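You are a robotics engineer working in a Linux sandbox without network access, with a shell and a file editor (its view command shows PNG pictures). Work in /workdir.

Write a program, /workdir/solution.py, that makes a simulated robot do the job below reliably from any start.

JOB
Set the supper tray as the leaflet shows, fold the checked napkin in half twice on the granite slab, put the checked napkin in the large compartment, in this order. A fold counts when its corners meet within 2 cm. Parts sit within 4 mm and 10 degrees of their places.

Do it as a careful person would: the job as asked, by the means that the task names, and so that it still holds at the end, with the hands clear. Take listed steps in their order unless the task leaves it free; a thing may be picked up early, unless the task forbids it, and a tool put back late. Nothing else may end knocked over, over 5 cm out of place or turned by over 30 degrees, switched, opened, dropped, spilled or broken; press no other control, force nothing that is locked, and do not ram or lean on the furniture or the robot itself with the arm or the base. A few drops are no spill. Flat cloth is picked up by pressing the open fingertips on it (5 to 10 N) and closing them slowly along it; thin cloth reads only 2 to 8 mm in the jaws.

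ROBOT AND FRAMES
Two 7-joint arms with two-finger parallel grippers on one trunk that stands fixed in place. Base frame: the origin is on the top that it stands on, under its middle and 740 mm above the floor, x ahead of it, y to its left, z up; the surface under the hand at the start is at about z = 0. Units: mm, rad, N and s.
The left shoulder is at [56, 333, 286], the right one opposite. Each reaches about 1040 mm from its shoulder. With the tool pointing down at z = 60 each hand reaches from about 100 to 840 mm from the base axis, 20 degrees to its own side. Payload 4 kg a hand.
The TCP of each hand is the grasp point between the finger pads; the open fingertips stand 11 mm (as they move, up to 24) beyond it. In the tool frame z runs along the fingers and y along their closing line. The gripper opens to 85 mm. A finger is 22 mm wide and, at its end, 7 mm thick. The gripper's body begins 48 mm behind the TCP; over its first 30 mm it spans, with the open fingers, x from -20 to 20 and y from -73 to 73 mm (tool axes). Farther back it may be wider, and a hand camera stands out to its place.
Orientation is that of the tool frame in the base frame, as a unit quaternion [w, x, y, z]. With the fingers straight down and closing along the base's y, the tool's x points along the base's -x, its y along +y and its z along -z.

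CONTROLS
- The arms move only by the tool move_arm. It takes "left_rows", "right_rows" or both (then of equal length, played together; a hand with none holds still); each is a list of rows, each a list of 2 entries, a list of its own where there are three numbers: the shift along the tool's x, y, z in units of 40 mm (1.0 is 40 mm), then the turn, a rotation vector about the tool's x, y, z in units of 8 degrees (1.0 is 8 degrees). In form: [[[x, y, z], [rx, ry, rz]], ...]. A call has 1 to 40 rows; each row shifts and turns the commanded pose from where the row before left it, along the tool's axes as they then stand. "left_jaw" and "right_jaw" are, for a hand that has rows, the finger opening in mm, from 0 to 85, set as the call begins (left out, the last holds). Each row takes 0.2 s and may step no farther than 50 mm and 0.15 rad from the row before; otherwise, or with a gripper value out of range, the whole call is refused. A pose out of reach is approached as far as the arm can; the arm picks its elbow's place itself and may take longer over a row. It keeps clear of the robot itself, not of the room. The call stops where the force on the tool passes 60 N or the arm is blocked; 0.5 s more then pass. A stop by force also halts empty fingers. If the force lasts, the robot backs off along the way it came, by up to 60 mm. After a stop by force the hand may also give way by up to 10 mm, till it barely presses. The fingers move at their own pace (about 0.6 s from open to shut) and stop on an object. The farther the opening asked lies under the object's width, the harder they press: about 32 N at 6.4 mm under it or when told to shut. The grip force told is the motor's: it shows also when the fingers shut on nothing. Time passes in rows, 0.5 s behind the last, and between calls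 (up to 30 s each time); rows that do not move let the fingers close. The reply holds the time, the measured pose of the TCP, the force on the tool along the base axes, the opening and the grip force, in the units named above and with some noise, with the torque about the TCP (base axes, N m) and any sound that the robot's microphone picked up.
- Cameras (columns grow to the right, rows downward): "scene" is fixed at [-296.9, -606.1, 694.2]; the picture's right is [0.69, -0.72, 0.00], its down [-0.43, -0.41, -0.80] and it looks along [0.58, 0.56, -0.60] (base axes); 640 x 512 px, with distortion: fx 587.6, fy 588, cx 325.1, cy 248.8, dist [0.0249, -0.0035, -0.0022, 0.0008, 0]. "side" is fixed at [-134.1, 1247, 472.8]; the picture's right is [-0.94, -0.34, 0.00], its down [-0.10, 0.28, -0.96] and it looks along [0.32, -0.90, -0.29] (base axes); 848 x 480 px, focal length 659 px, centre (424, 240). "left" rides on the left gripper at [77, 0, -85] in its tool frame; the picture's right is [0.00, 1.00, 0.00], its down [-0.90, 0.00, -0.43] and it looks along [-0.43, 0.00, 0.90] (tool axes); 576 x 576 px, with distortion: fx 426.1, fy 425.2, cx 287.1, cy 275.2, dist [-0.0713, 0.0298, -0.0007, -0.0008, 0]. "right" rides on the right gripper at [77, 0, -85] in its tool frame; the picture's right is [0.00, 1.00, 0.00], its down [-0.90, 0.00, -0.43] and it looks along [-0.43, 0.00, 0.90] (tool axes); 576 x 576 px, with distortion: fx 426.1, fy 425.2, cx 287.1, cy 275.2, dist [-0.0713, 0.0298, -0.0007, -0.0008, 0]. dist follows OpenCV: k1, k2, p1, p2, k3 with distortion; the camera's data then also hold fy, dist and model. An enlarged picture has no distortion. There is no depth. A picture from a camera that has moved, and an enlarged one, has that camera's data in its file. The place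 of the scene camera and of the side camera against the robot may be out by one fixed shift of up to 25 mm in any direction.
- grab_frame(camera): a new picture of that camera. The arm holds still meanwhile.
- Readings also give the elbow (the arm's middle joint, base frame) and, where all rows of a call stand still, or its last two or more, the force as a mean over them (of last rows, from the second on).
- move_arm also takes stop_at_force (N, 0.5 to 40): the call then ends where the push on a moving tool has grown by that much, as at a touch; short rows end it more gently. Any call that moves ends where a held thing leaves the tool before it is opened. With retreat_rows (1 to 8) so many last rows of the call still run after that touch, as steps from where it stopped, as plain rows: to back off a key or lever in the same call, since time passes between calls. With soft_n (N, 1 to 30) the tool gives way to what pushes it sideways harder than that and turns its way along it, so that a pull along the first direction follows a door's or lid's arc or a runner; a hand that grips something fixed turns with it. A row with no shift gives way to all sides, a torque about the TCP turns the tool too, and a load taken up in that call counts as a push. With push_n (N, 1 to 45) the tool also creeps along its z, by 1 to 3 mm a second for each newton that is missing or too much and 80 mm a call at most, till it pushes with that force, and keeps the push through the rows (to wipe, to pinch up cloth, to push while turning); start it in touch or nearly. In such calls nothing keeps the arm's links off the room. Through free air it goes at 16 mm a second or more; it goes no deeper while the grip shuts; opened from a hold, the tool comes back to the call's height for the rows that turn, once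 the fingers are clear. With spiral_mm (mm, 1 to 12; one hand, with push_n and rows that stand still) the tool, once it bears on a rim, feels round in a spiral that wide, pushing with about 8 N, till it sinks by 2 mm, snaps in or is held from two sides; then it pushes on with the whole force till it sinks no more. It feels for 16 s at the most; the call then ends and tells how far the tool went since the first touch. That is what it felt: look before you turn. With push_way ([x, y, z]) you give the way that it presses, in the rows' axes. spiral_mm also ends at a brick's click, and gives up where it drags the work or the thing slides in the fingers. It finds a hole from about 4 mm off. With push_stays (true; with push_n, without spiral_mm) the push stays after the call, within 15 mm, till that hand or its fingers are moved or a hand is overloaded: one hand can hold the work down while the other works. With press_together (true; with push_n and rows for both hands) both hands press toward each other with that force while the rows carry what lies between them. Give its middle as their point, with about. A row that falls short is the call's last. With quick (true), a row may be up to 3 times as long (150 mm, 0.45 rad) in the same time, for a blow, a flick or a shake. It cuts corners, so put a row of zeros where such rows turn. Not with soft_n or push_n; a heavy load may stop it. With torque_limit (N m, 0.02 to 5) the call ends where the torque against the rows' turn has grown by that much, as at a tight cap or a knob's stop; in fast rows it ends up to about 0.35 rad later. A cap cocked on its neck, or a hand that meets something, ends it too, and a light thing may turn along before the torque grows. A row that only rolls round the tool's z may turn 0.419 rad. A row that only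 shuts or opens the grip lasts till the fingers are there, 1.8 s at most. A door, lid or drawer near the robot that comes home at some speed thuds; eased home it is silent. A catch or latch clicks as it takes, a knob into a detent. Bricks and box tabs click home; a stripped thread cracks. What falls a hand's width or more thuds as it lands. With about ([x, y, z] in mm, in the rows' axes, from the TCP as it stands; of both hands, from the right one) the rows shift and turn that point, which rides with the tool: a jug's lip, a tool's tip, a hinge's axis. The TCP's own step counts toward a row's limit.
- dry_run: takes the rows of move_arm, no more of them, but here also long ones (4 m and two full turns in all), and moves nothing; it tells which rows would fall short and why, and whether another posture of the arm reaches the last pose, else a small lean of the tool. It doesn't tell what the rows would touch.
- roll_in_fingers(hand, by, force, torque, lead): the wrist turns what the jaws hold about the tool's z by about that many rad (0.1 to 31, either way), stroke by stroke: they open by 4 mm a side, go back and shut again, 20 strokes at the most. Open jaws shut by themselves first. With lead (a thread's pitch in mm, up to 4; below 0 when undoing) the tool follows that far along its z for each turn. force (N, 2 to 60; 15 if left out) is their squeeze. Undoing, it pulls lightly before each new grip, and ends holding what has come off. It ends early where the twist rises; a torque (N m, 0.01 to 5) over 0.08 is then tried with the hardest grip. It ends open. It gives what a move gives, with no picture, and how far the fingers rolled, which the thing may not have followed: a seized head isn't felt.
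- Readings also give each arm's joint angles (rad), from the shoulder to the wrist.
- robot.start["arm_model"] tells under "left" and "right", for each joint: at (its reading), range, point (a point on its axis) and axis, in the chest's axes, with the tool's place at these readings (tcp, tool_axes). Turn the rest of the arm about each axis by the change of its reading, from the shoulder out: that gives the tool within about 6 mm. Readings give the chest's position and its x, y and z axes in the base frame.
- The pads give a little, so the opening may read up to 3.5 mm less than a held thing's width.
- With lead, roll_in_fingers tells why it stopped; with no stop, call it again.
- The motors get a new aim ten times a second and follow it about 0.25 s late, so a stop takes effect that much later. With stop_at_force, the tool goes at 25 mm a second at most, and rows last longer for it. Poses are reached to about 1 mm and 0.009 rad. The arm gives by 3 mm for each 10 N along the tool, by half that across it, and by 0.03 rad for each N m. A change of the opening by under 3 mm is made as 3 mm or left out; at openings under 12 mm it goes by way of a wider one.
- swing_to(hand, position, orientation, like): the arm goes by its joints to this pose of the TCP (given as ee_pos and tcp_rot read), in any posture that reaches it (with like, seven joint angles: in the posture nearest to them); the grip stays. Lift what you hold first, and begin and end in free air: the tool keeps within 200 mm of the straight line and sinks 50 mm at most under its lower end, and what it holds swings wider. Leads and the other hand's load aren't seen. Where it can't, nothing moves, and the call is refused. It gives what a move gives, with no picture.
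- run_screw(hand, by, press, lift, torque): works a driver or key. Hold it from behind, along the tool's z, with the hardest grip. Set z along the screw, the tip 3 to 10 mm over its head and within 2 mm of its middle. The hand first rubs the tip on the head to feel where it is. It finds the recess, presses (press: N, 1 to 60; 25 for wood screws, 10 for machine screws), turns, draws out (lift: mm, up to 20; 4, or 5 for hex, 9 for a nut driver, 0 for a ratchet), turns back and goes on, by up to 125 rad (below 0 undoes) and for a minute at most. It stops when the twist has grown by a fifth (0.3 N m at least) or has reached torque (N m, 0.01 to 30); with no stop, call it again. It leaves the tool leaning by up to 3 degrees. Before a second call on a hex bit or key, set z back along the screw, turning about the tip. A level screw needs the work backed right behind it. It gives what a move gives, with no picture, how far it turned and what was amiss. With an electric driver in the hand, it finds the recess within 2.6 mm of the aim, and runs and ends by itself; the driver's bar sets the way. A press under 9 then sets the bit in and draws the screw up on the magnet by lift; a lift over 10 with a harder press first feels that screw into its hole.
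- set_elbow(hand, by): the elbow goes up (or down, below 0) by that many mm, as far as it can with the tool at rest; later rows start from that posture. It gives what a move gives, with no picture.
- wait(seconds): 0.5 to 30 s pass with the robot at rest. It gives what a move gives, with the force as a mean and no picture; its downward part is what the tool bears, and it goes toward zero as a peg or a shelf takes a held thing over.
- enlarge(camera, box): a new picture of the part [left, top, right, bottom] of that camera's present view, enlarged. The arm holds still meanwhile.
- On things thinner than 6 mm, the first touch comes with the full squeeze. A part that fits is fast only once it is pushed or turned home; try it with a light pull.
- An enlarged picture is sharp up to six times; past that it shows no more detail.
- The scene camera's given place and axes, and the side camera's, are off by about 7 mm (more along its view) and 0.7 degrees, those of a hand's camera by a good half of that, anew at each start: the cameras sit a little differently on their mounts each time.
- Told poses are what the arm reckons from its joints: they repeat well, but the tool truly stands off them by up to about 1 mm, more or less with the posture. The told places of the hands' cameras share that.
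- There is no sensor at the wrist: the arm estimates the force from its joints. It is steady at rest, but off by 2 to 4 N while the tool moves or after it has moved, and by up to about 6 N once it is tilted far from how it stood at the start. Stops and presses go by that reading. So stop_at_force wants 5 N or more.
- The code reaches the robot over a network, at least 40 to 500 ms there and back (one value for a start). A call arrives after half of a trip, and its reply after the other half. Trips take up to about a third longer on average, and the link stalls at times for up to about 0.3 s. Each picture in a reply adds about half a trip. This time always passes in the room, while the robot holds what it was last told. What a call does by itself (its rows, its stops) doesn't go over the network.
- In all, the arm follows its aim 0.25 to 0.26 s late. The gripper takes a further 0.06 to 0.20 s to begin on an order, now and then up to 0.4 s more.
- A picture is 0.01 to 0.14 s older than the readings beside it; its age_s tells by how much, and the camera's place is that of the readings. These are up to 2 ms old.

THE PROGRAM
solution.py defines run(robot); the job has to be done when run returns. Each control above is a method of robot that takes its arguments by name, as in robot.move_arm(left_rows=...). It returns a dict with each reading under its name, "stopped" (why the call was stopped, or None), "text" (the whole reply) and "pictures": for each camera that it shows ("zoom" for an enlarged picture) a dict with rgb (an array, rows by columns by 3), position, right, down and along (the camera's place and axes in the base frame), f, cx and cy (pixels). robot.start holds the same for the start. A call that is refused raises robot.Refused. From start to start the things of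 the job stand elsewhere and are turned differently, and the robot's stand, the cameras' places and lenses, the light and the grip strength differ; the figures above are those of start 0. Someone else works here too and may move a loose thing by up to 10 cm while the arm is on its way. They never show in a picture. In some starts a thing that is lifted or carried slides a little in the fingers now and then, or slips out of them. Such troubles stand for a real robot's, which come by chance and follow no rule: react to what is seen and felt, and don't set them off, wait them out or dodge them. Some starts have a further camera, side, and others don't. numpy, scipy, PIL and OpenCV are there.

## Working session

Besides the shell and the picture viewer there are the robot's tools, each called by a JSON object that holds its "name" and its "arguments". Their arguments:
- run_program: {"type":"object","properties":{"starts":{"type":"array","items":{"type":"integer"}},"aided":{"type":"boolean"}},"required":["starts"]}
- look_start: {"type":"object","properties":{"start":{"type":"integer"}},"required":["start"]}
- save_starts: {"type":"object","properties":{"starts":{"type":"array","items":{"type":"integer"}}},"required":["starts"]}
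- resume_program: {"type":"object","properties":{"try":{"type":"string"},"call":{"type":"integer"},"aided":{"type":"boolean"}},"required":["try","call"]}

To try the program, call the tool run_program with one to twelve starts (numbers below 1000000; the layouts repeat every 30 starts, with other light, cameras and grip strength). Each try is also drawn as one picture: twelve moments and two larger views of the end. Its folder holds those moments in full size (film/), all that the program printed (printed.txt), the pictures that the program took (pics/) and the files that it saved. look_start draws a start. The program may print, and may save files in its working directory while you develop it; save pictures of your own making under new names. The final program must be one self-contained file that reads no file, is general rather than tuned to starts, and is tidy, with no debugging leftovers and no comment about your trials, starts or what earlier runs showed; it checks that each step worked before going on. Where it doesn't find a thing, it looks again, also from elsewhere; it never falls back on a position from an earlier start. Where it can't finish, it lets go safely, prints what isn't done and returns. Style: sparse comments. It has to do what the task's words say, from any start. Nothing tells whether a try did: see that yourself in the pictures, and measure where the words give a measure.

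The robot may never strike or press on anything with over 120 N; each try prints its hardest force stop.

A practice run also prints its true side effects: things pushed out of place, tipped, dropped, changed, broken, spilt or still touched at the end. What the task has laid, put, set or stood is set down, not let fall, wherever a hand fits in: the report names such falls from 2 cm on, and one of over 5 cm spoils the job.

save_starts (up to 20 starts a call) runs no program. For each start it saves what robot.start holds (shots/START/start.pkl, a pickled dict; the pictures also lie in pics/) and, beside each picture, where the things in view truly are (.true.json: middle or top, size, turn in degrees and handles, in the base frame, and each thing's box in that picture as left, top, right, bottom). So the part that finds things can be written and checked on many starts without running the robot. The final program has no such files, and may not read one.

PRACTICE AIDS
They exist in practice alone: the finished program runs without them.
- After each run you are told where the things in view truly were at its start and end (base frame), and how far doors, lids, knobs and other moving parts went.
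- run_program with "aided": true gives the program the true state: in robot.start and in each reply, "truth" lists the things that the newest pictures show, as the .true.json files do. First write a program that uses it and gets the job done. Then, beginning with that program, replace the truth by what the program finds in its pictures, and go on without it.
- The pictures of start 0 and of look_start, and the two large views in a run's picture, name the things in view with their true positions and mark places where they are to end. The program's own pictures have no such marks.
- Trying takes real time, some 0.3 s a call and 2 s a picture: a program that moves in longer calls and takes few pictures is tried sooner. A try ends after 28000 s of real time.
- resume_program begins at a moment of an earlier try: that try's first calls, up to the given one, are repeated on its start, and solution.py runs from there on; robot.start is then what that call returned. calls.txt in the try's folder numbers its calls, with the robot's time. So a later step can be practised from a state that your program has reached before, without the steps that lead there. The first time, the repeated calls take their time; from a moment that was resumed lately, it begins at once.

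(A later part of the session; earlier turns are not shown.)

```bash
cd /workdir; cat dev/a_motion.py
```

```text
from contextlib import suppress
from copy import copy
from functools import lru_cache, partial
from itertools import product

import cv2
import numpy as np
from scipy import ndimage
from scipy.spatial.transform import Rotation

UP = np.array([0.0, 0.0, 1.0])
TOOL_DOWN = np.diag([-1.0, 1.0, -1.0])
STILL = [[0.0, 0.0, 0.0], [0.0, 0.0, 0.0]]
TIP = 24.0  # closed fingertips beyond the TCP
CAMERA = np.array([77.0, 0.0, -85.0])
MOUNT_GIVE = (2.5, 2.5, 7.0, 0.3, 0.3, 0.3)
CAMERA_AXES = Rotation.from_matrix(np.array([[0, 1, 0], [-0.903, 0, -0.43], [-0.43, 0, 0.903]]).T).as_matrix()

# The tray in its own frame: x runs toward the rings, y toward the largest of them.
TRAY = (165.0, 140.0, 18.0)
TRAY_FLOOR, TRAY_WALL, RING_TOP = 6.0, 6.0, 16.2
RINGS = {"cup": (105.0, 88.0, 36.4), "dish": (105.0, 5.0, 27.0),
         "salt": (86.0, -58.0, 22.5), "pepper": (128.0, -105.0, 22.5)}
WALLS = [(162, 0, 3, 140), (-162, 0, 3, 140), (0, 137, 165, 3), (0, -137, 165, 3),
         (48.5, 0, 2.5, 140), (-58, -76.5, 106, 2.5)]  # middles and half sizes
SPOON_PLACE = (-61.0, -107.0)
COMPARTMENT = (-56.0, 31.0)
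SLAB_TOP = 8.0
CLUTTER_TOP = 36.0
LEAFLET = 210  # half its width


class Trouble(Exception):
    """A step that did not work out."""


def unit(v):
    v = np.asarray(v, float)
    return v / max(np.linalg.norm(v), 1e-9)


def norm(v):
    return float(np.linalg.norm(v))


def at(xy, z):
    return np.array([xy[0], xy[1], z], float)


def heading(v):
    return float(np.degrees(np.arctan2(v[1], v[0])))


def way(degrees):
    return np.array([np.cos(np.radians(degrees)), np.sin(np.radians(degrees)), 0.0])


def wrap(degrees):
    return (degrees + 180.0) % 360.0 - 180.0


def turn(axis, degrees):
    return Rotation.from_rotvec(unit(axis) * np.radians(degrees)).as_matrix()


def tool(yaw, pitch=0.0):
    """Fingers down with the camera facing `yaw`; pitch swings the fingertips that way."""
    return turn(UP, yaw) @ turn([0, -1, 0], pitch) @ TOOL_DOWN


def upright(r):
    """The same turn about the vertical, without its lean."""
    return turn(np.cross(r[:, 2], UP), np.degrees(np.arccos(min(r[2, 2], 1.0)))) @ r


def compose(a, b):
    return a[0] + a[1] @ b[0], a[1] @ b[1]


def inverse(pose):
    return -pose[1].T @ pose[0], pose[1].T


def raised(pose, by):
    return pose[0] + by * UP, pose[1]


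def reach_of_tips(gap):
    return float(np.interp(gap, [0, 20, 40, 60, 85], [23.7, 23.9, 21.9, 18.5, 10.6]))


def disc(radius):
    return cv2.getStructuringElement(cv2.MORPH_ELLIPSE, (2 * radius + 1,) * 2)


def hand_boxes(gap):
    """Fingers, linkage, palm, camera and wrist as boxes in the tool frame."""
    tip, half = reach_of_tips(gap), gap / 2
    finger = [((-11, 11), (half, half + 7.5), (tip - 17, tip)),
              ((-12, 12), (half, half + 19), (tip - 42, tip - 17)),
              ((-19, 19), (half * 0.6, 46 + half * 0.64), (-80, tip - 42))]
    mirrored = [(x, (-y[1], -y[0]), z) for x, y, z in finger]
    return finger + mirrored + [((-32, 32), (-42, 42), (-150, -58)), ((45, 112), (-28, 28), (-135, -68)),
                                ((-46, 46), (-46, 46), (-350, -150)), ((40, 90), (-46, 46), (-190, -140))]


@lru_cache(maxsize=None)
def hand_points(gap):
    points = []
    for box in hand_boxes(gap):
        step = 8 if box[2][1] > -20 else 14 if box[2][1] > -50 else 28
        lines = [np.linspace(a, b, int(np.ceil((b - a) / step)) + 1) for a, b in box]
        points += [p for p in product(*lines) if any(v in ends for v, ends in zip(p, box))]
    return np.array(points)


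def subdivide(pose, poses, step, twist=0.13):
    """The poses with enough others between them to keep each step short."""
    p0, r0 = pose
    out = []
    for p1, r1 in poses:
        rot = Rotation.from_matrix(r0.T @ r1).as_rotvec()
        n = int(max(1, np.ceil(norm(p1 - p0) / step), np.ceil(norm(rot) / twist)))
        between = Rotation.from_rotvec(np.arange(1, n + 1)[:, None] / n * rot).as_matrix()
        out += [(p0 + (p1 - p0) * (i + 1) / n, r0 @ between[i]) for i in range(n)]
        p0, r0 = p1, r1
    return out


class Room:
    """What the hands have to keep clear of."""

    def __init__(self):
        self.posts = {"trunk": [((0, 0), 52, 115), ((48, 11), 26, 115), ((48, -11), 26, 115), ((-50, 0), 70, 900)]}
        self.leaflets = []
        self.tray = self.clutter = None

    def on_tray(self, xy, z=0.0):
        return at(self.tray, z) + turn(UP, self.tray[2]) @ at(xy, 0)

    def level(self, point):
        return TRAY_FLOOR * np.all(np.abs((point - at(self.tray, 0)) @ turn(UP, self.tray[2]))[:2] < TRAY[:2])

    def over_tray(self, points):
        """The distance to the tray's walls."""
        local = (points - at(self.tray, 0)) @ turn(UP, self.tray[2])
        aside = np.min([np.maximum(np.abs(local[..., 0] - x) - a, np.abs(local[..., 1] - y) - b)
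                        for x, y, a, b in WALLS], axis=0)
        return np.maximum(aside, local[..., 2] - TRAY[2])

    def distance(self, points, spare=()):
        x, y, z = points[..., 0], points[..., 1], points[..., 2]
        found = [np.maximum(np.hypot(x - place[0], y - place[1]) - radius, z - top)
                 for name, posts in self.posts.items() if name not in spare for place, radius, top in posts]
        for foot, yaw in self.leaflets:
            back, aside = (points - foot) @ way(yaw), np.abs((points - foot) @ way(yaw + 90))
            found += [np.maximum.reduce([0.44 * z - 0.9 * back, aside - LEAFLET - 6, z - 268]) - 6, 185 - back]
        if self.tray is not None and "tray" not in spare:
            local = np.abs((points - at(self.tray, 0)) @ turn(UP, self.tray[2]))
            found.append(np.maximum.reduce([local[..., 0] - TRAY[0], local[..., 1] - TRAY[1], z - TRAY[2]]))
        if self.clutter is not None and "clutter" not in spare:
            corner, step, away = self.clutter
            cells = np.clip(np.rint((points[..., :2] - corner) / step).astype(int), 0, np.array(away.shape) - 1)
            found.append(np.maximum(away[cells[..., 0], cells[..., 1]], z - CLUTTER_TOP))
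        found.append(z + 999 if "table" in spare else z - 11)
        return np.minimum.reduce(found)

    def clearance(self, poses, gap, spare=(), load=None):
        shape = hand_points(int(np.ceil(gap / 5) * 5))
        shape = shape if load is None else np.vstack([shape, load])
        return min(float(self.distance(shape @ r.T + p, spare).min()) for p, r in poses)


class Chain:
    """Kinematics of one arm, for many postures at once."""

    def __init__(self, start, side):
        model = start["arm_model"][side]
        origin, chest = np.array(start["chest position"]), np.array(start["chest axes"])
        self.rest = np.array(model["at"])
        self.limits = np.array(model["range"])
        self.points = np.array(model["point"]) @ chest + origin
        self.axes = np.array([unit(a) for a in model["axis"]]) @ chest
        self.tcp = np.array(model["tcp"]) @ chest + origin
        self.frame = Rotation.from_matrix((np.array(model["tool_axes"]) @ chest).T).as_matrix()
        self.skews = [np.cross(np.eye(3), a) for a in self.axes]
        self.base, self.shoulder = self.points[:2]

    def forward(self, q):
        r, t = np.tile(np.eye(3), (len(q), 1, 1)), np.zeros((len(q), 3))
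        points, axes = np.zeros((2, len(q), 7, 3))
        for i, k in enumerate(self.skews):
            points[:, i], axes[:, i] = r @ self.points[i] + t, r @ self.axes[i]
            d = (q[:, i] - self.rest[i])[:, None, None]
            r = r @ (np.eye(3) + np.sin(d) * k + (1 - np.cos(d)) * (k @ k))
            t = points[:, i] - r @ self.points[i]
        return r @ self.tcp + t, r @ self.frame, points, axes

    def approach(self, q, pose, rounds):
        """Least joint motion toward a pose, as the arm's own controller goes."""
        for i in range(rounds + 1):
            p, r, points, axes = self.forward(q)
            error = np.hstack([(pose[0] - p) / 300,
                               Rotation.from_matrix(pose[1] @ r.transpose(0, 2, 1)).as_rotvec()])
            if i == rounds:
                return q, np.linalg.norm(error, axis=1) * 300, points
            jac = np.concatenate([np.cross(axes, p[:, None] - points) / 300, axes], axis=2)
            gram = jac.transpose(0, 2, 1) @ jac + 1e-4 * np.eye(6)
            dq = (jac @ np.linalg.solve(gram, error[..., None]))[..., 0]
            q = q + dq / np.maximum(1, np.abs(dq).max(axis=1, keepdims=True) / 0.4)

    def strain(self, q, miss, points):
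        """0 for an easy posture; 1 and more is not to be used."""
        room = np.minimum(q - self.limits[:, 0], self.limits[:, 1] - q)
        room[:, 3] = np.minimum(room[:, 3], (q[:, 3] - 0.25) / 2)
        tight = np.array([0.35, 0.25, 0.35, 0.03, 0.35, 0.08, 0.35])
        easy = np.array([0.9, 0.8, 0.9, 0.14, 0.9, 0.3, 0.8])
        joints = np.clip((easy - room) / (easy - tight), 0, None).max(axis=1)
        elbow = np.clip((520 - points[:, 3, 2]) / 260, 0, None)
        return np.maximum.reduce([joints, elbow, np.clip(miss / 2 - 0.5, 0, None)])

    def stretch(self, pose):
        """A quick guess at the strain, from the wrist's distance to the shoulder."""
        span = norm(pose[0] - 310 * pose[1][:, 2] - self.shoulder)
        return max((330 - span) / 85, (span - 620) / 95, 0)

    def postures(self, pose):
        wrist = pose[0] - 310 * pose[1][:, 2] - self.base
        lean = heading(np.cross(self.axes[1], UP))
        q1 = self.rest[0] + np.radians(wrap(heading(wrist) - lean)) * np.sign(self.axes[0, 2])
        seeds = np.array([[q1 + 0.5 * s * k, 0.6, s, 1.6, 0.0, q6, q7] for s, k in
                          ((0, 0), (0.7, 1), (0.7, -1), (-0.7, 1), (-0.7, -1))
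                          for q6 in (0.9, -0.4) for q7 in (-1.5, 1.5)])
        q, miss, points = self.approach(seeds, pose, 22)
        q = np.radians(wrap(np.degrees(q)))
        return q[(self.strain(q, miss, points) < 1) & (q[:, 1] > -0.6)]

    def follow(self, q, poses, spare=0):
        """The worst strain on the way through the poses but the first few, from each posture in q."""
        worst = np.zeros(len(q))
        for i, pose in enumerate(poses):
            before = q
            q, miss, points = self.approach(q, pose, 2)
            if i < min(spare, len(poses) - 1):
                continue
            jump = np.clip(np.abs(q - before).max(axis=1) / 0.35 - 1, 0, None)
            worst = np.maximum.reduce([worst, self.strain(q, miss, points), jump])
            if worst.min() >= 1:
                break
        return worst

    def plan(self, poses, near):
        """The posture from which the poses are followed best, and its strain."""
        q = self.postures(poses[0])
        if not len(q):
            return None, np.inf
        strain = self.follow(q, subdivide(poses[0], poses, 40))
        rank = strain + 0.02 * np.linalg.norm(q - near, axis=1) + 0.08 * np.abs(q[:, 2]) + 9 * (strain >= 1)
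        best = int(np.argmin(rank))
        return q[best], float(strain[best])


class Hand:
    """One arm with its gripper and camera."""

    def __init__(self, robot, readings, room, side):
        self.robot, self.readings, self.room, self.side = robot, readings, room, side
        self.chain = Chain(robot.start, side)
        self.mount, self.wood, self.calibrated = np.zeros(6), None, False
        room.posts[side] = [(self.chain.base, 55, 360)]

    def read(self, name):
        return np.array(self.readings[f"{self.side}_{name}"], float)

    @property
    def pose(self):
        w, x, y, z = self.read("tcp_rot")
        return self.read("ee_pos"), Rotation.from_quat([x, y, z, w]).as_matrix()

    @property
    def joints(self):
        return self.read("joint angles")

    @property
    def gap(self):
        return float(self.read("finger_gap"))

    def call(self, control, **arguments):
        reply = getattr(self.robot, control)(**arguments)
        self.readings.update(reply)
        return reply

    def rows(self, rows, jaw=None, **options):
        if jaw is not None:
            options[f"{self.side}_jaw"] = float(np.clip(jaw, 0, 85))
        return self.call("move_arm", **{f"{self.side}_rows": rows}, **options)

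    def stay(self, count=1, **options):
        return self.rows([STILL] * count, **options)

    def move(self, poses, step=40.0, settle=0, **options):
        """Through the poses in straight lines; returns why it was stopped, or None."""
        p0, r0 = self.pose
        rows = []
        for p, r in subdivide((p0, r0), poses, step):
            spin = np.degrees(Rotation.from_matrix(r0.T @ r).as_rotvec())
            rows.append([(r0.T @ (p - p0) / 40).tolist(), (spin / 8).tolist()])
            p0, r0 = p, r
        rows += [STILL] * settle
        for i in range(0, len(rows), 40):
            reply = self.rows(rows[i:i + 40], **options)
            if reply["stopped"]:
                return reply["stopped"]
            if "out of reach" in reply["text"] and norm(self.pose[0] - p0) > 4:
                return "out of reach"
        return None

    def swing(self, pose, q):
        x, y, z, w = Rotation.from_matrix(pose[1]).as_quat()
        try:
            return not self.call("swing_to", hand=self.side, position=pose[0].tolist(),
                                 orientation=[w, x, y, z], like=q.tolist())["stopped"]
        except self.robot.Refused:
            return False

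    def polar(self, pose):
        """A pose as seen from the arm's base: bearing, radius, height, yaw and lean."""
        p, r = pose
        bearing = heading(p - self.chain.base)
        r = turn(UP, -bearing) @ r
        lean = unit(np.cross(r[:, 2], UP)) * np.degrees(np.arccos(np.clip(-r[2, 2], -1, 1)))
        yaw = heading((turn(lean, -norm(lean)) @ r)[:, 0])
        return np.array([bearing, norm((p - self.chain.base)[:2]), p[2], yaw, lean[0], lean[1]])

    def cartesian(self, polar):
        bearing, radius, z, yaw, *lean = polar
        return (at(self.chain.base + radius * way(bearing), z),
                turn(UP, bearing) @ turn([*lean, 0], norm(lean)) @ tool(yaw + 180))

    def arc(self, a, b):
        count = int(np.abs((b - a) / [8, 80, 80, 20, 12, 12]).max()) + 1
        return [self.cartesian(a + (b - a) * i / count) for i in range(count + 1)]

    def travel(self, poses, jaw=None):
        """Takes the empty hand to the first pose, in a posture that can follow the others."""
        gap = max(self.gap, jaw or 0)
        here, there = self.polar(self.pose), self.polar(poses[0])
        limit = np.clip(self.chain.plan(poses, self.joints)[1] + 0.15, 0.6, 0.97)
        margin = min(15, self.room.clearance([self.pose, poses[0]], gap) - 2)

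        def over(polar, z, radii=None):
            radius, lean = (polar[1], polar[4:]) if radii is None else (np.clip(polar[1], *radii), (0, 0))
            return np.array([polar[0], radius, max(z, polar[2]), polar[3], *lean])

        def free(path):
            return self.room.clearance(subdivide(path[0], path, 30), gap) > margin

        def climbs(polar):
            paths = [self.arc(over(polar, min(polar[2] + 70, 190)), over(polar, 350, radii))
                     for radii in ((340, 480), (250, 480), (0, 600))]
            paths.append([self.cartesian(over(polar, 200))])
            return [path for path in paths if free([self.cartesian(polar)] + path)]

        outs, backs = climbs(here), [path[::-1] + poses[:1] for path in climbs(there)]
        paths = [self.arc(over(here, z), over(there, z)) + poses[:1] for z in (100, 150, 230, 330)]
        paths += [out + self.arc(self.polar(out[-1]), self.polar(back[0])) + back for out, back in zip(outs[:1], backs)]
        for path in paths:
            steps = subdivide(self.pose, path + poses[1:], 40)
            if free([self.pose] + path) and self.chain.follow(self.joints[None], steps, 3)[0] < limit:
                break
        else:
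            plans = [(*self.chain.plan(back + poses[1:], self.joints), back) for back in backs]
            plans = [plan for plan in plans if plan[0] is not None]
            if not outs or not plans:
                raise Trouble("no free way for the arm")
            q, _, path = min(plans, key=lambda plan: max(plan[1], 0.99))
            self.move(outs[0])
            for yaw in (0, 90, -90, None):
                if self.swing(path[0], q):
                    break
                if yaw is None:
                    raise Trouble("the arm can't swing there")
                between = self.cartesian([np.clip((here[0] + there[0]) / 2, -45, 45), 420, 400, yaw, 0, 0])
                self.swing(between, self.chain.plan([between], (q + self.joints) / 2)[0])
        stop = self.move(path, step=45, jaw=jaw)
        if stop:
            raise Trouble(f"the arm was stopped on its way: {stop}")

    def park(self):
        rest = self.cartesian([105 if self.side == "left" else -105, 400, 350, 0, 0, 0])
        if norm(self.pose[0] - rest[0]) > 30:
            self.travel([rest])

    def back_off(self, jaw, by):
        """Opens the fingers where they are and takes them straight up."""
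        self.stay(jaw=jaw)
        self.move([raised(self.pose, by)], step=20)

    def easiest(self, options, gap, spare=(), margin=4.0):
        """Of (cost, poses, ...) options the best one that is free and in reach, or None."""
        best, least = None, np.inf
        for option in sorted(options, key=lambda o: o[0]):
            if option[0] >= least:
                break
            if self.room.clearance(option[1], gap, spare) > margin:
                strain = self.chain.plan(option[1], self.joints)[1]
                if strain < 0.95 and option[0] + max(strain - 0.3, 0) < least:
                    best, least = option, option[0] + max(strain - 0.3, 0)
        return best

    def picture(self):
        return View(self.call("grab_frame", camera=self.side)["pictures"][self.side], self)

    def look_at(self, target, distance, yaws=range(0, 360, 30), leans=(0, 12, 25, 40), raise_by=12.0):
        """A picture with the target above the fingers, from as nearly overhead as can be."""
        aside = np.cross(UP, unit(at(target - self.chain.base, 0)))
        options = []
        for yaw, lean, sign in product(yaws, leans, (-1, 1)):
            if lean or sign > 0:
                tilt = turn(aside, sign * lean)
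                r = tilt @ tool(yaw, raise_by - 25.5)
                p = target + distance * tilt[:, 2] - r @ CAMERA
                spin = abs(self.polar((p, r))[3] - self.polar(self.pose)[3])
                options.append((lean / 60 + spin / 900, [(p, r)]))
        best = self.easiest(options, 85, margin=22)
        if best is None:
            raise Trouble("no place to look from")
        self.travel(best[1], jaw=85)
        return self.picture()
```

```bash
cd /workdir; cat dev/b_view.py dev/c_cloth.py
```

```text
class View:
    """A picture from a hand's camera, with the camera's place and lens."""

    def __init__(self, picture, hand):
        self.hand = hand
        self.rgb = np.ascontiguousarray(picture["rgb"], np.uint8)
        axes = np.array([picture["right"], picture["down"], picture["along"]], float)
        self.told = np.array(picture["position"], float), Rotation.from_matrix(axes.T).as_matrix()
        self.focal = np.array([picture["f"], picture.get("fy", picture["f"])], float)
        self.centre = np.array([picture["cx"], picture["cy"]], float) - 0.5
        self.dist = np.array(picture.get("dist", np.zeros(5)), float)
        self.seat(hand.mount)
        self.free = np.ones(self.rgb.shape[:2], np.uint8)
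        for box in hand_boxes(hand.gap)[:7]:
            corners = (np.array(list(product(*box))) - CAMERA) @ CAMERA_AXES
            self.hide(corners @ self.told[1].T + self.told[0], 9)
        self.free = cv2.erode(self.free, disc(1), borderValue=0)

    def hide(self, points, margin=4):
        """Leaves out what a convex body covers."""
        if ((points - self.position) @ self.axes[:, 2]).min() > 5:
            hull = cv2.convexHull(self.project(points).astype(np.int32))
            cv2.fillConvexPoly(self.free, hull, 0)
            cv2.polylines(self.free, [hull], True, 0, 2 * margin)

    def seat(self, mount):
        """Corrects the told place by a shift and a turn (degrees) in the camera's axes."""
        self.position = self.told[0] + self.told[1] @ mount[:3]
        self.axes = self.told[1] @ Rotation.from_rotvec(np.radians(mount[3:])).as_matrix()

    def project(self, points):
        local = (np.asarray(points, float) - self.position) @ self.axes
        xy = local[..., :2] / np.maximum(local[..., 2:], 1.0)
        x, y = xy[..., 0], xy[..., 1]
        r2 = np.minimum(x * x + y * y, 1.6)
        k1, k2, p1, p2, k3 = self.dist
        radial = 1 + r2 * (k1 + r2 * (k2 + r2 * k3))
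        bent = np.stack([x * radial + 2 * p1 * x * y + p2 * (r2 + 2 * x * x),
                         y * radial + 2 * p2 * x * y + p1 * (r2 + 2 * y * y)], axis=-1)
        return np.clip(bent * self.focal + self.centre, -9999, 9999)

    def rays(self, pixels):
        flat = ((np.asarray(pixels, float) - self.centre) / self.focal).reshape(-1, 1, 2)
        xy = cv2.undistortPoints(flat, np.eye(3), self.dist).reshape(np.shape(pixels))
        return np.concatenate([xy, np.ones_like(xy[..., :1])], axis=-1) @ self.axes.T

    def locate(self, pixels, z):
        """Where the pixels' rays meet the level z."""
        rays = self.rays(pixels)
        return self.position + rays * ((z - self.position[2]) / np.minimum(rays[..., 2:], -1e-3))

    def sample(self, points, image=None):
        image = self.rgb if image is None else image
        pixels = self.project(points).astype(np.float32)
        return cv2.remap(image, pixels[..., 0], pixels[..., 1], cv2.INTER_LINEAR)

    def colours(self, blur=0.6):
        return cv2.GaussianBlur(self.rgb.astype(np.float32), (0, 0), blur) + 1

    def balanced(self, blur=0.6):
        """The colours as shares of the table's."""
        return self.colours(blur) / self.hand.wood

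    def across(self, points, normals, axis=UP):
        """The pixels of edges that lie square to `axis`, and their normals in the picture."""
        pixels = self.project(points)
        tangents = self.project(points + np.cross(axis, normals)) - pixels
        across = tangents[:, ::-1] * [1, -1] / np.maximum(np.linalg.norm(tangents, axis=1), 1e-6)[:, None]
        return pixels, across * np.sign(np.sum((self.project(points + normals) - pixels) * across, axis=1))[:, None]


def hues(rgb):
    """Red against green and green against blue."""
    return np.log(rgb[..., 0] / rgb[..., 1]), np.log(rgb[..., 1] / rgb[..., 2])


def wood_colour(views):
    """The commonest warm colour, which is the table's."""
    rgb = np.vstack([view.colours(1.5)[view.free > 0][::7] for view in views])
    a, b = hues(rgb)
    near = (a > 0.1) & (a < 0.6) & (b > 0.33) & (b < 1.0) & (rgb[:, 1] > 0.5 * np.percentile(rgb[:, 1], 80))
    for _ in range(4):
        near = (np.hypot(a - np.median(a[near]), b - np.median(b[near])) < 0.12) & (rgb[:, 1] > 45)
    return np.median(rgb[near], axis=0)


def grid(centre, yaw, half, step=1.0):
    """Points on the level of `centre`; rows run along `yaw`, columns across it."""
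    a, b = (np.arange(-h, h + step / 2, step) for h in np.broadcast_to(half, 2))
    return centre + a[:, None, None] * way(yaw) + b[None, :, None] * way(yaw + 90)


def find_edges(view, image, pixels, across, reach):
    """Where `image` falls most steeply along each normal, and how steeply (0 where it is hidden)."""
    steps = np.arange(-reach - 2, reach + 2.1, 0.5)
    line = (pixels[:, None] + steps[:, None] * across[:, None]).astype(np.float32)
    seen, profile = (cv2.remap(i, line[..., 0], line[..., 1], cv2.INTER_LINEAR) for i in (view.free, image))
    fall = -2 * ndimage.gaussian_filter1d(profile, 1.5, order=1, axis=1, mode="nearest")
    best = np.argmax((fall * (1 - 0.4 * (steps / (reach + 1)) ** 2))[:, 3:-3], axis=1) + 3
    rows = np.arange(len(best))
    a, b, c = (fall[rows, best + k] for k in (-1, 0, 1))
    offset = steps[best] + 0.5 * np.clip(0.5 * (a - c) / np.minimum(a - 2 * b + c, -1e-6), -1, 1)
    return pixels + offset[:, None] * across, b * seen[rows, best] * seen[:, len(steps) // 2]


def tray_edges():
    """Top edges of the rim and the rings, their normals from light to dark, and from where they show:
    1 from the light side, -1 from the dark side, 0 from both."""
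    edges = []
    for sign, t, (inset, side) in product((1, -1), np.linspace(-0.94, 0.94, 36), ((0, -1), (TRAY_WALL, 0))):
        edges.append([sign * (TRAY[0] - inset), t * TRAY[1], TRAY[2], -sign, 0, 0, side])
        edges.append([t * TRAY[0], sign * (TRAY[1] - inset), TRAY[2], 0, -sign, 0, side])
    for (x, y, radius), angle in product(RINGS.values(), range(0, 360, 10)):
        edges.append([*(at((x, y), RING_TOP) + radius * way(angle)), *way(angle), 1])
        edges.append([*(at((x, y), RING_TOP) + (radius - 4.3) * way(angle)), *-way(angle), 1])
    edges = np.array(edges)
    return edges[:, :3], edges[:, 3:6], edges[:, 6]


def fit_tray(views, place, mount, give, reaches=(14, 9, 6, 4, 3, 2)):
    """The tray's (x, y, yaw), the camera's seat on its mount, and the share of edges met.
    give: how far the first three or all nine of these figures may be off."""
    points, normals, side = tray_edges()
    first, give, images = np.concatenate([place, mount]), np.array(give, float), []
    for view in views:
        rgb = view.colours()
        images.append((rgb[..., 1] - 0.8 * rgb[..., 2]) * 2 / np.percentile(rgb[view.free > 0, 1], 70))

    def figures(x):
        return first + np.pad(x * give, (0, 9 - len(x)))

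    def placed(x):
        for view in views:
            view.seat(figures(x)[3:])
        return points @ turn(UP, figures(x)[2]).T + at(figures(x), 0)

    def misses(x):
        world = placed(x)
        return np.concatenate([np.sum((view.project(world[use]) - pixels) * across, axis=1)
                               for view, (use, pixels, across) in zip(views, found)])

    x = np.zeros(len(give))
    for reach in reaches:
        world, darkward, found, expected = placed(x), normals @ turn(UP, place[2]).T, [], 0
        for view, image in zip(views, images):
            pixels, across = view.across(world, darkward)
            pixels, steep = find_edges(view, image, pixels, across, reach)
            bare = (np.sum((world - view.position) * darkward, axis=1) * side >= 0) & (steep != 0)
            use = bare & (steep > 0.035)
            expected += bare.sum()
            found.append((use, pixels[use], across[use]))
        # The rim's two edges are easily confused, so the rings lead while the fit is coarse.
        trust = np.concatenate([np.where(side[use] > 0, 0.15, 0.15 if reach < 5 else 0.01) for use, _, _ in found])
        for _ in range(4):
            miss = misses(x)
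            jac = np.array([misses(x + d) - miss for d in 0.01 * np.eye(len(x))]) * 100
            weight = trust / (1 + (3 * miss / reach) ** 2)
            x = x - np.linalg.solve(jac * weight @ jac.T + np.eye(len(x)), jac @ (weight * miss) + x)
    return figures(x)[:3], figures(x)[3:], float(np.sum(np.abs(misses(x)) < 1.3) / max(expected, 40))


def mosaic(views, points):
    """The table seen from above, each spot from the nearest view; NaN where none shows it."""
    nearest, plan = np.full(points.shape[:2], np.inf), np.full(points.shape, np.nan, np.float32)
    for view in views:
        distance = np.where(view.sample(points, view.free) > 0, np.linalg.norm(points - view.position, axis=-1), np.inf)
        plan[distance < nearest] = view.sample(points, view.balanced(1.0))[distance < nearest]
        nearest = np.minimum(nearest, distance)
    return plan


def peaks(score, count, apart):
    """Indices of the highest local maxima."""
    tops = np.argwhere((score >= ndimage.maximum_filter(score, apart)) & (score > 0))
    return [tuple(i) for i in tops[np.argsort(-score[tuple(tops.T)])[:count]]]


def spot_tray(views):
    """Guesses (x, y, yaw) at the tray, the best first: a dark oblong with four light rings."""
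    points = grid(at((400, 0), TRAY[2]), 0, (519, 1200), 3)
    light = np.log(np.clip(np.nan_to_num(mosaic(views, points)[..., 1], nan=0.7), 0.25, 1.0))
    found = []
    for yaw in range(0, 360, 4):
        local = grid(np.zeros(3), -yaw, 237, 3)
        beyond = np.max(np.abs(local[..., :2]) - TRAY[:2], axis=-1)
        rings = np.min([np.abs(np.hypot(local[..., 0] - x, local[..., 1] - y) - r + 2) for x, y, r in RINGS.values()], 0)
        pairs = (np.abs(beyond - 10) < 8, np.abs(beyond + 10) < 8), (rings < 4, (np.abs(rings - 10) < 4) & (beyond < 0))
        rim, ring = (cv2.filter2D(light, -1, a / a.sum() - b / b.sum()) for a, b in pairs)
        score = np.minimum(rim, 3 * ring) + ring
        found += [(score[i], np.array([*points[i][:2], wrap(yaw)])) for i in peaks(score, 2, 40)]
    return [place for _, place in sorted(found, key=lambda f: -f[0])[:6]]


def spot_leaflets(views, tray, known=()):
    """The feet of the leaflets that stand behind the tray: the middle and the way they face from."""
    found = [(0.46, *leaflet) for leaflet in known]
    for yaw in tray[2] + np.arange(-8, 9, 2):
        points = grid(at(tray, 4) + 240 * way(yaw), yaw, (90, 1100), 2)
        rgb = np.nan_to_num(mosaic(views, points), nan=1.0)
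        a, b = hues(rgb)
        paper = ndimage.minimum_filter(np.clip(-b / 0.25, 0, 1) * (a < -0.05) * (rgb[..., 1] > 0.4), (1, 7))
        bare = np.hypot(a, b) < 0.2
        foot = np.roll(ndimage.uniform_filter(paper, (3, 7)), -2, axis=0) * ndimage.maximum_filter(
            np.roll(bare, 3, axis=0), (5, 1))
        score = ndimage.uniform_filter(foot, (1, LEAFLET + 1), mode="constant")
        score[:5] = score[-3:] = 0
        score *= np.abs(ndimage.uniform_filter(np.roll(1.0 * bare, 2, axis=0), (3, LEAFLET + 1))) ** 0.3
        found += [(score[i], at(points[i], 0), yaw) for i in peaks(score, 2, (200, LEAFLET))]
    leaflets = []
    for score, foot, yaw in sorted(found, key=lambda f: -f[0]):
        if score > 0.45 and all(norm(foot - other[0]) > 2 * LEAFLET for other in leaflets):
            leaflets.append((foot, yaw))
    return leaflets


def spot_napkin(views):
    points = grid(at((400, 0), SLAB_TOP), 0, (400, 1200), 4)
    a, b = hues(np.nan_to_num(mosaic(views, points), nan=1.0))
    red, white = (ndimage.gaussian_filter(1.0 * m, 4) for m in (a > 0.5, (b < -0.15) & (a < 0.1)))
    score = ndimage.gaussian_filter(np.minimum(np.minimum(red, white), 0.2), 24)
    return points[peaks(score, 1, 3)[0]] if score.max() > 0.06 else None


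def spot_clutter(views, room, slab):
    """A map of the distance to other things that lie about, such as a board with food."""
    points = grid(at((400, 0), 12), 0, (400, 1200), 4)
    rgb = np.nan_to_num(mosaic(views, points), nan=1.0)
    odd = np.uint8((np.hypot(*hues(rgb)) > 0.17) & (np.minimum(rgb[..., 1], rgb[..., 2]) < 0.8))
    odd *= (room.distance(points, ("table", "clutter")) > 30) & (np.linalg.norm(points - slab, axis=-1) > 290)
    odd = cv2.morphologyEx(cv2.morphologyEx(cv2.medianBlur(odd, 3), cv2.MORPH_CLOSE, disc(5)), cv2.MORPH_OPEN, disc(11))
    return points[0, 0, :2], 4, 4 * cv2.distanceTransform(1 - odd, cv2.DIST_L2, 3)


class Outline:
    """The napkin's outline: four sides, each a curve round a rectangle."""

    def __init__(self, centre, yaw, sides):
        self.sides = sides
        self.corners = []
        for k in range(4):
            (a, b), (c, d) = sides[k][[-8, -1]], sides[(k + 1) % 4][[7, 0]]
            ahead, back = unit(unit(b - a) + way(yaw + 90 * k + 90)), unit(unit(d - c) + way(yaw + 90 * k))
            self.corners.append(b + ahead * np.linalg.solve(np.array([ahead[:2], -back[:2]]).T, (d - b)[:2])[0])
        self.corners = np.array(self.corners)
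        self.centre, self.yaw = centre, yaw
        self.points = np.concatenate([np.vstack([s, c]) for s, c in zip(sides, self.corners)])
        self.size = np.array([np.median(sides[k] @ way(yaw + 90 * k)) - np.median(sides[k + 2] @ way(yaw + 90 * k))
                              for k in (0, 1)])

    def edge(self, near, inward):
        """The point of the outline that lies in line with `near` along `inward`."""
        side = self.sides[int(np.round(wrap(heading(-inward) - self.yaw) / 90)) % 4]
        aside = np.abs((side - near) @ np.cross(UP, inward))
        return near + inward * np.mean((side[aside < aside.min() + 9] - near) @ inward)


def see_napkin(view, near, half=270):
    """The outline of the checked cloth near a point, or None."""
    points = grid(near, 0, half)
    rgb, free = view.sample(points, view.colours(0.9)), view.sample(points, view.free) > 0
    red, green, blue = np.moveaxis(rgb + 1, -1, 0)
    checks = ((red - 2 * green + blue) / (red + green + blue) > 0.22) & (red > 1.9 * green) & (red > 40) & free
    checks = cv2.morphologyEx(checks.astype(np.uint8), cv2.MORPH_OPEN, disc(2))
    count, labels = cv2.connectedComponents(cv2.dilate(checks, disc(15)))
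    if count < 2:
        return None
    cloth = checks * (labels == 1 + np.argmax(np.bincount(labels[checks > 0])[1:]))
    if cloth.sum() < 1500:
        return None
    middle, size, yaw = cv2.minAreaRect(points[cloth > 0][:, :2].astype(np.float32))
    centre, size = at(middle, near[2]), np.array(size) / 2

    # A colour table learnt inside and outside the red checks tells cloth from ground.
    hull = cv2.fillConvexPoly(np.zeros_like(checks), cv2.convexHull(cv2.findNonZero(cloth)), 1)
    away = cv2.distanceTransform(1 - hull, cv2.DIST_L2, 3)
    shade = np.log(rgb + 1)
    cells = np.stack([(shade[..., 0] - shade[..., 1]) * 30 + 8, (shade[..., 1] - shade[..., 2]) * 30 + 12,
                      shade[..., 1] * 9 - 15], axis=-1)
    cells = np.ravel_multi_index(tuple(np.moveaxis(cells.astype(int), -1, 0)), (64, 40, 40), mode="clip")
    inside, outside = (ndimage.gaussian_filter(np.bincount(cells[m], minlength=102400).reshape(64, 40, 40)
                                               / max(m.sum(), 1), 1.0).ravel()
                       for m in ((hull > 0) & free, (away > 14) & (away < 45) & free))
    vote = ((inside - outside) / (inside + outside + 2e-6))[cells].astype(np.float32) * free

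    sides, seen = [], []
    for k in range(4):
        out, depth, length = yaw + 90 * k, size[k % 2], size[1 - k % 2]
        band = grid(centre + (depth - 10) * way(out), out, (36, max(length - 12, 12)))
        cell = (band - points[0, 0]).astype(np.float32)
        votes = cv2.remap(vote, cell[..., 1], cell[..., 0], cv2.INTER_LINEAR)
        gain = ndimage.gaussian_filter1d(np.cumsum(votes, axis=0), 7, axis=1, mode="nearest")
        best = ndimage.gaussian_filter1d(np.argmax(gain, axis=0) + 0.5, 4, mode="nearest")
        sides.append((band[0] + best[:, None] * way(out))[::3])
        seen.append(view.sample((sides[-1] + 4 * way(out))[None], view.free).mean())
    outline = Outline(centre, yaw, sides)
    outline.whole = min(seen) > 0.9
    return outline
```

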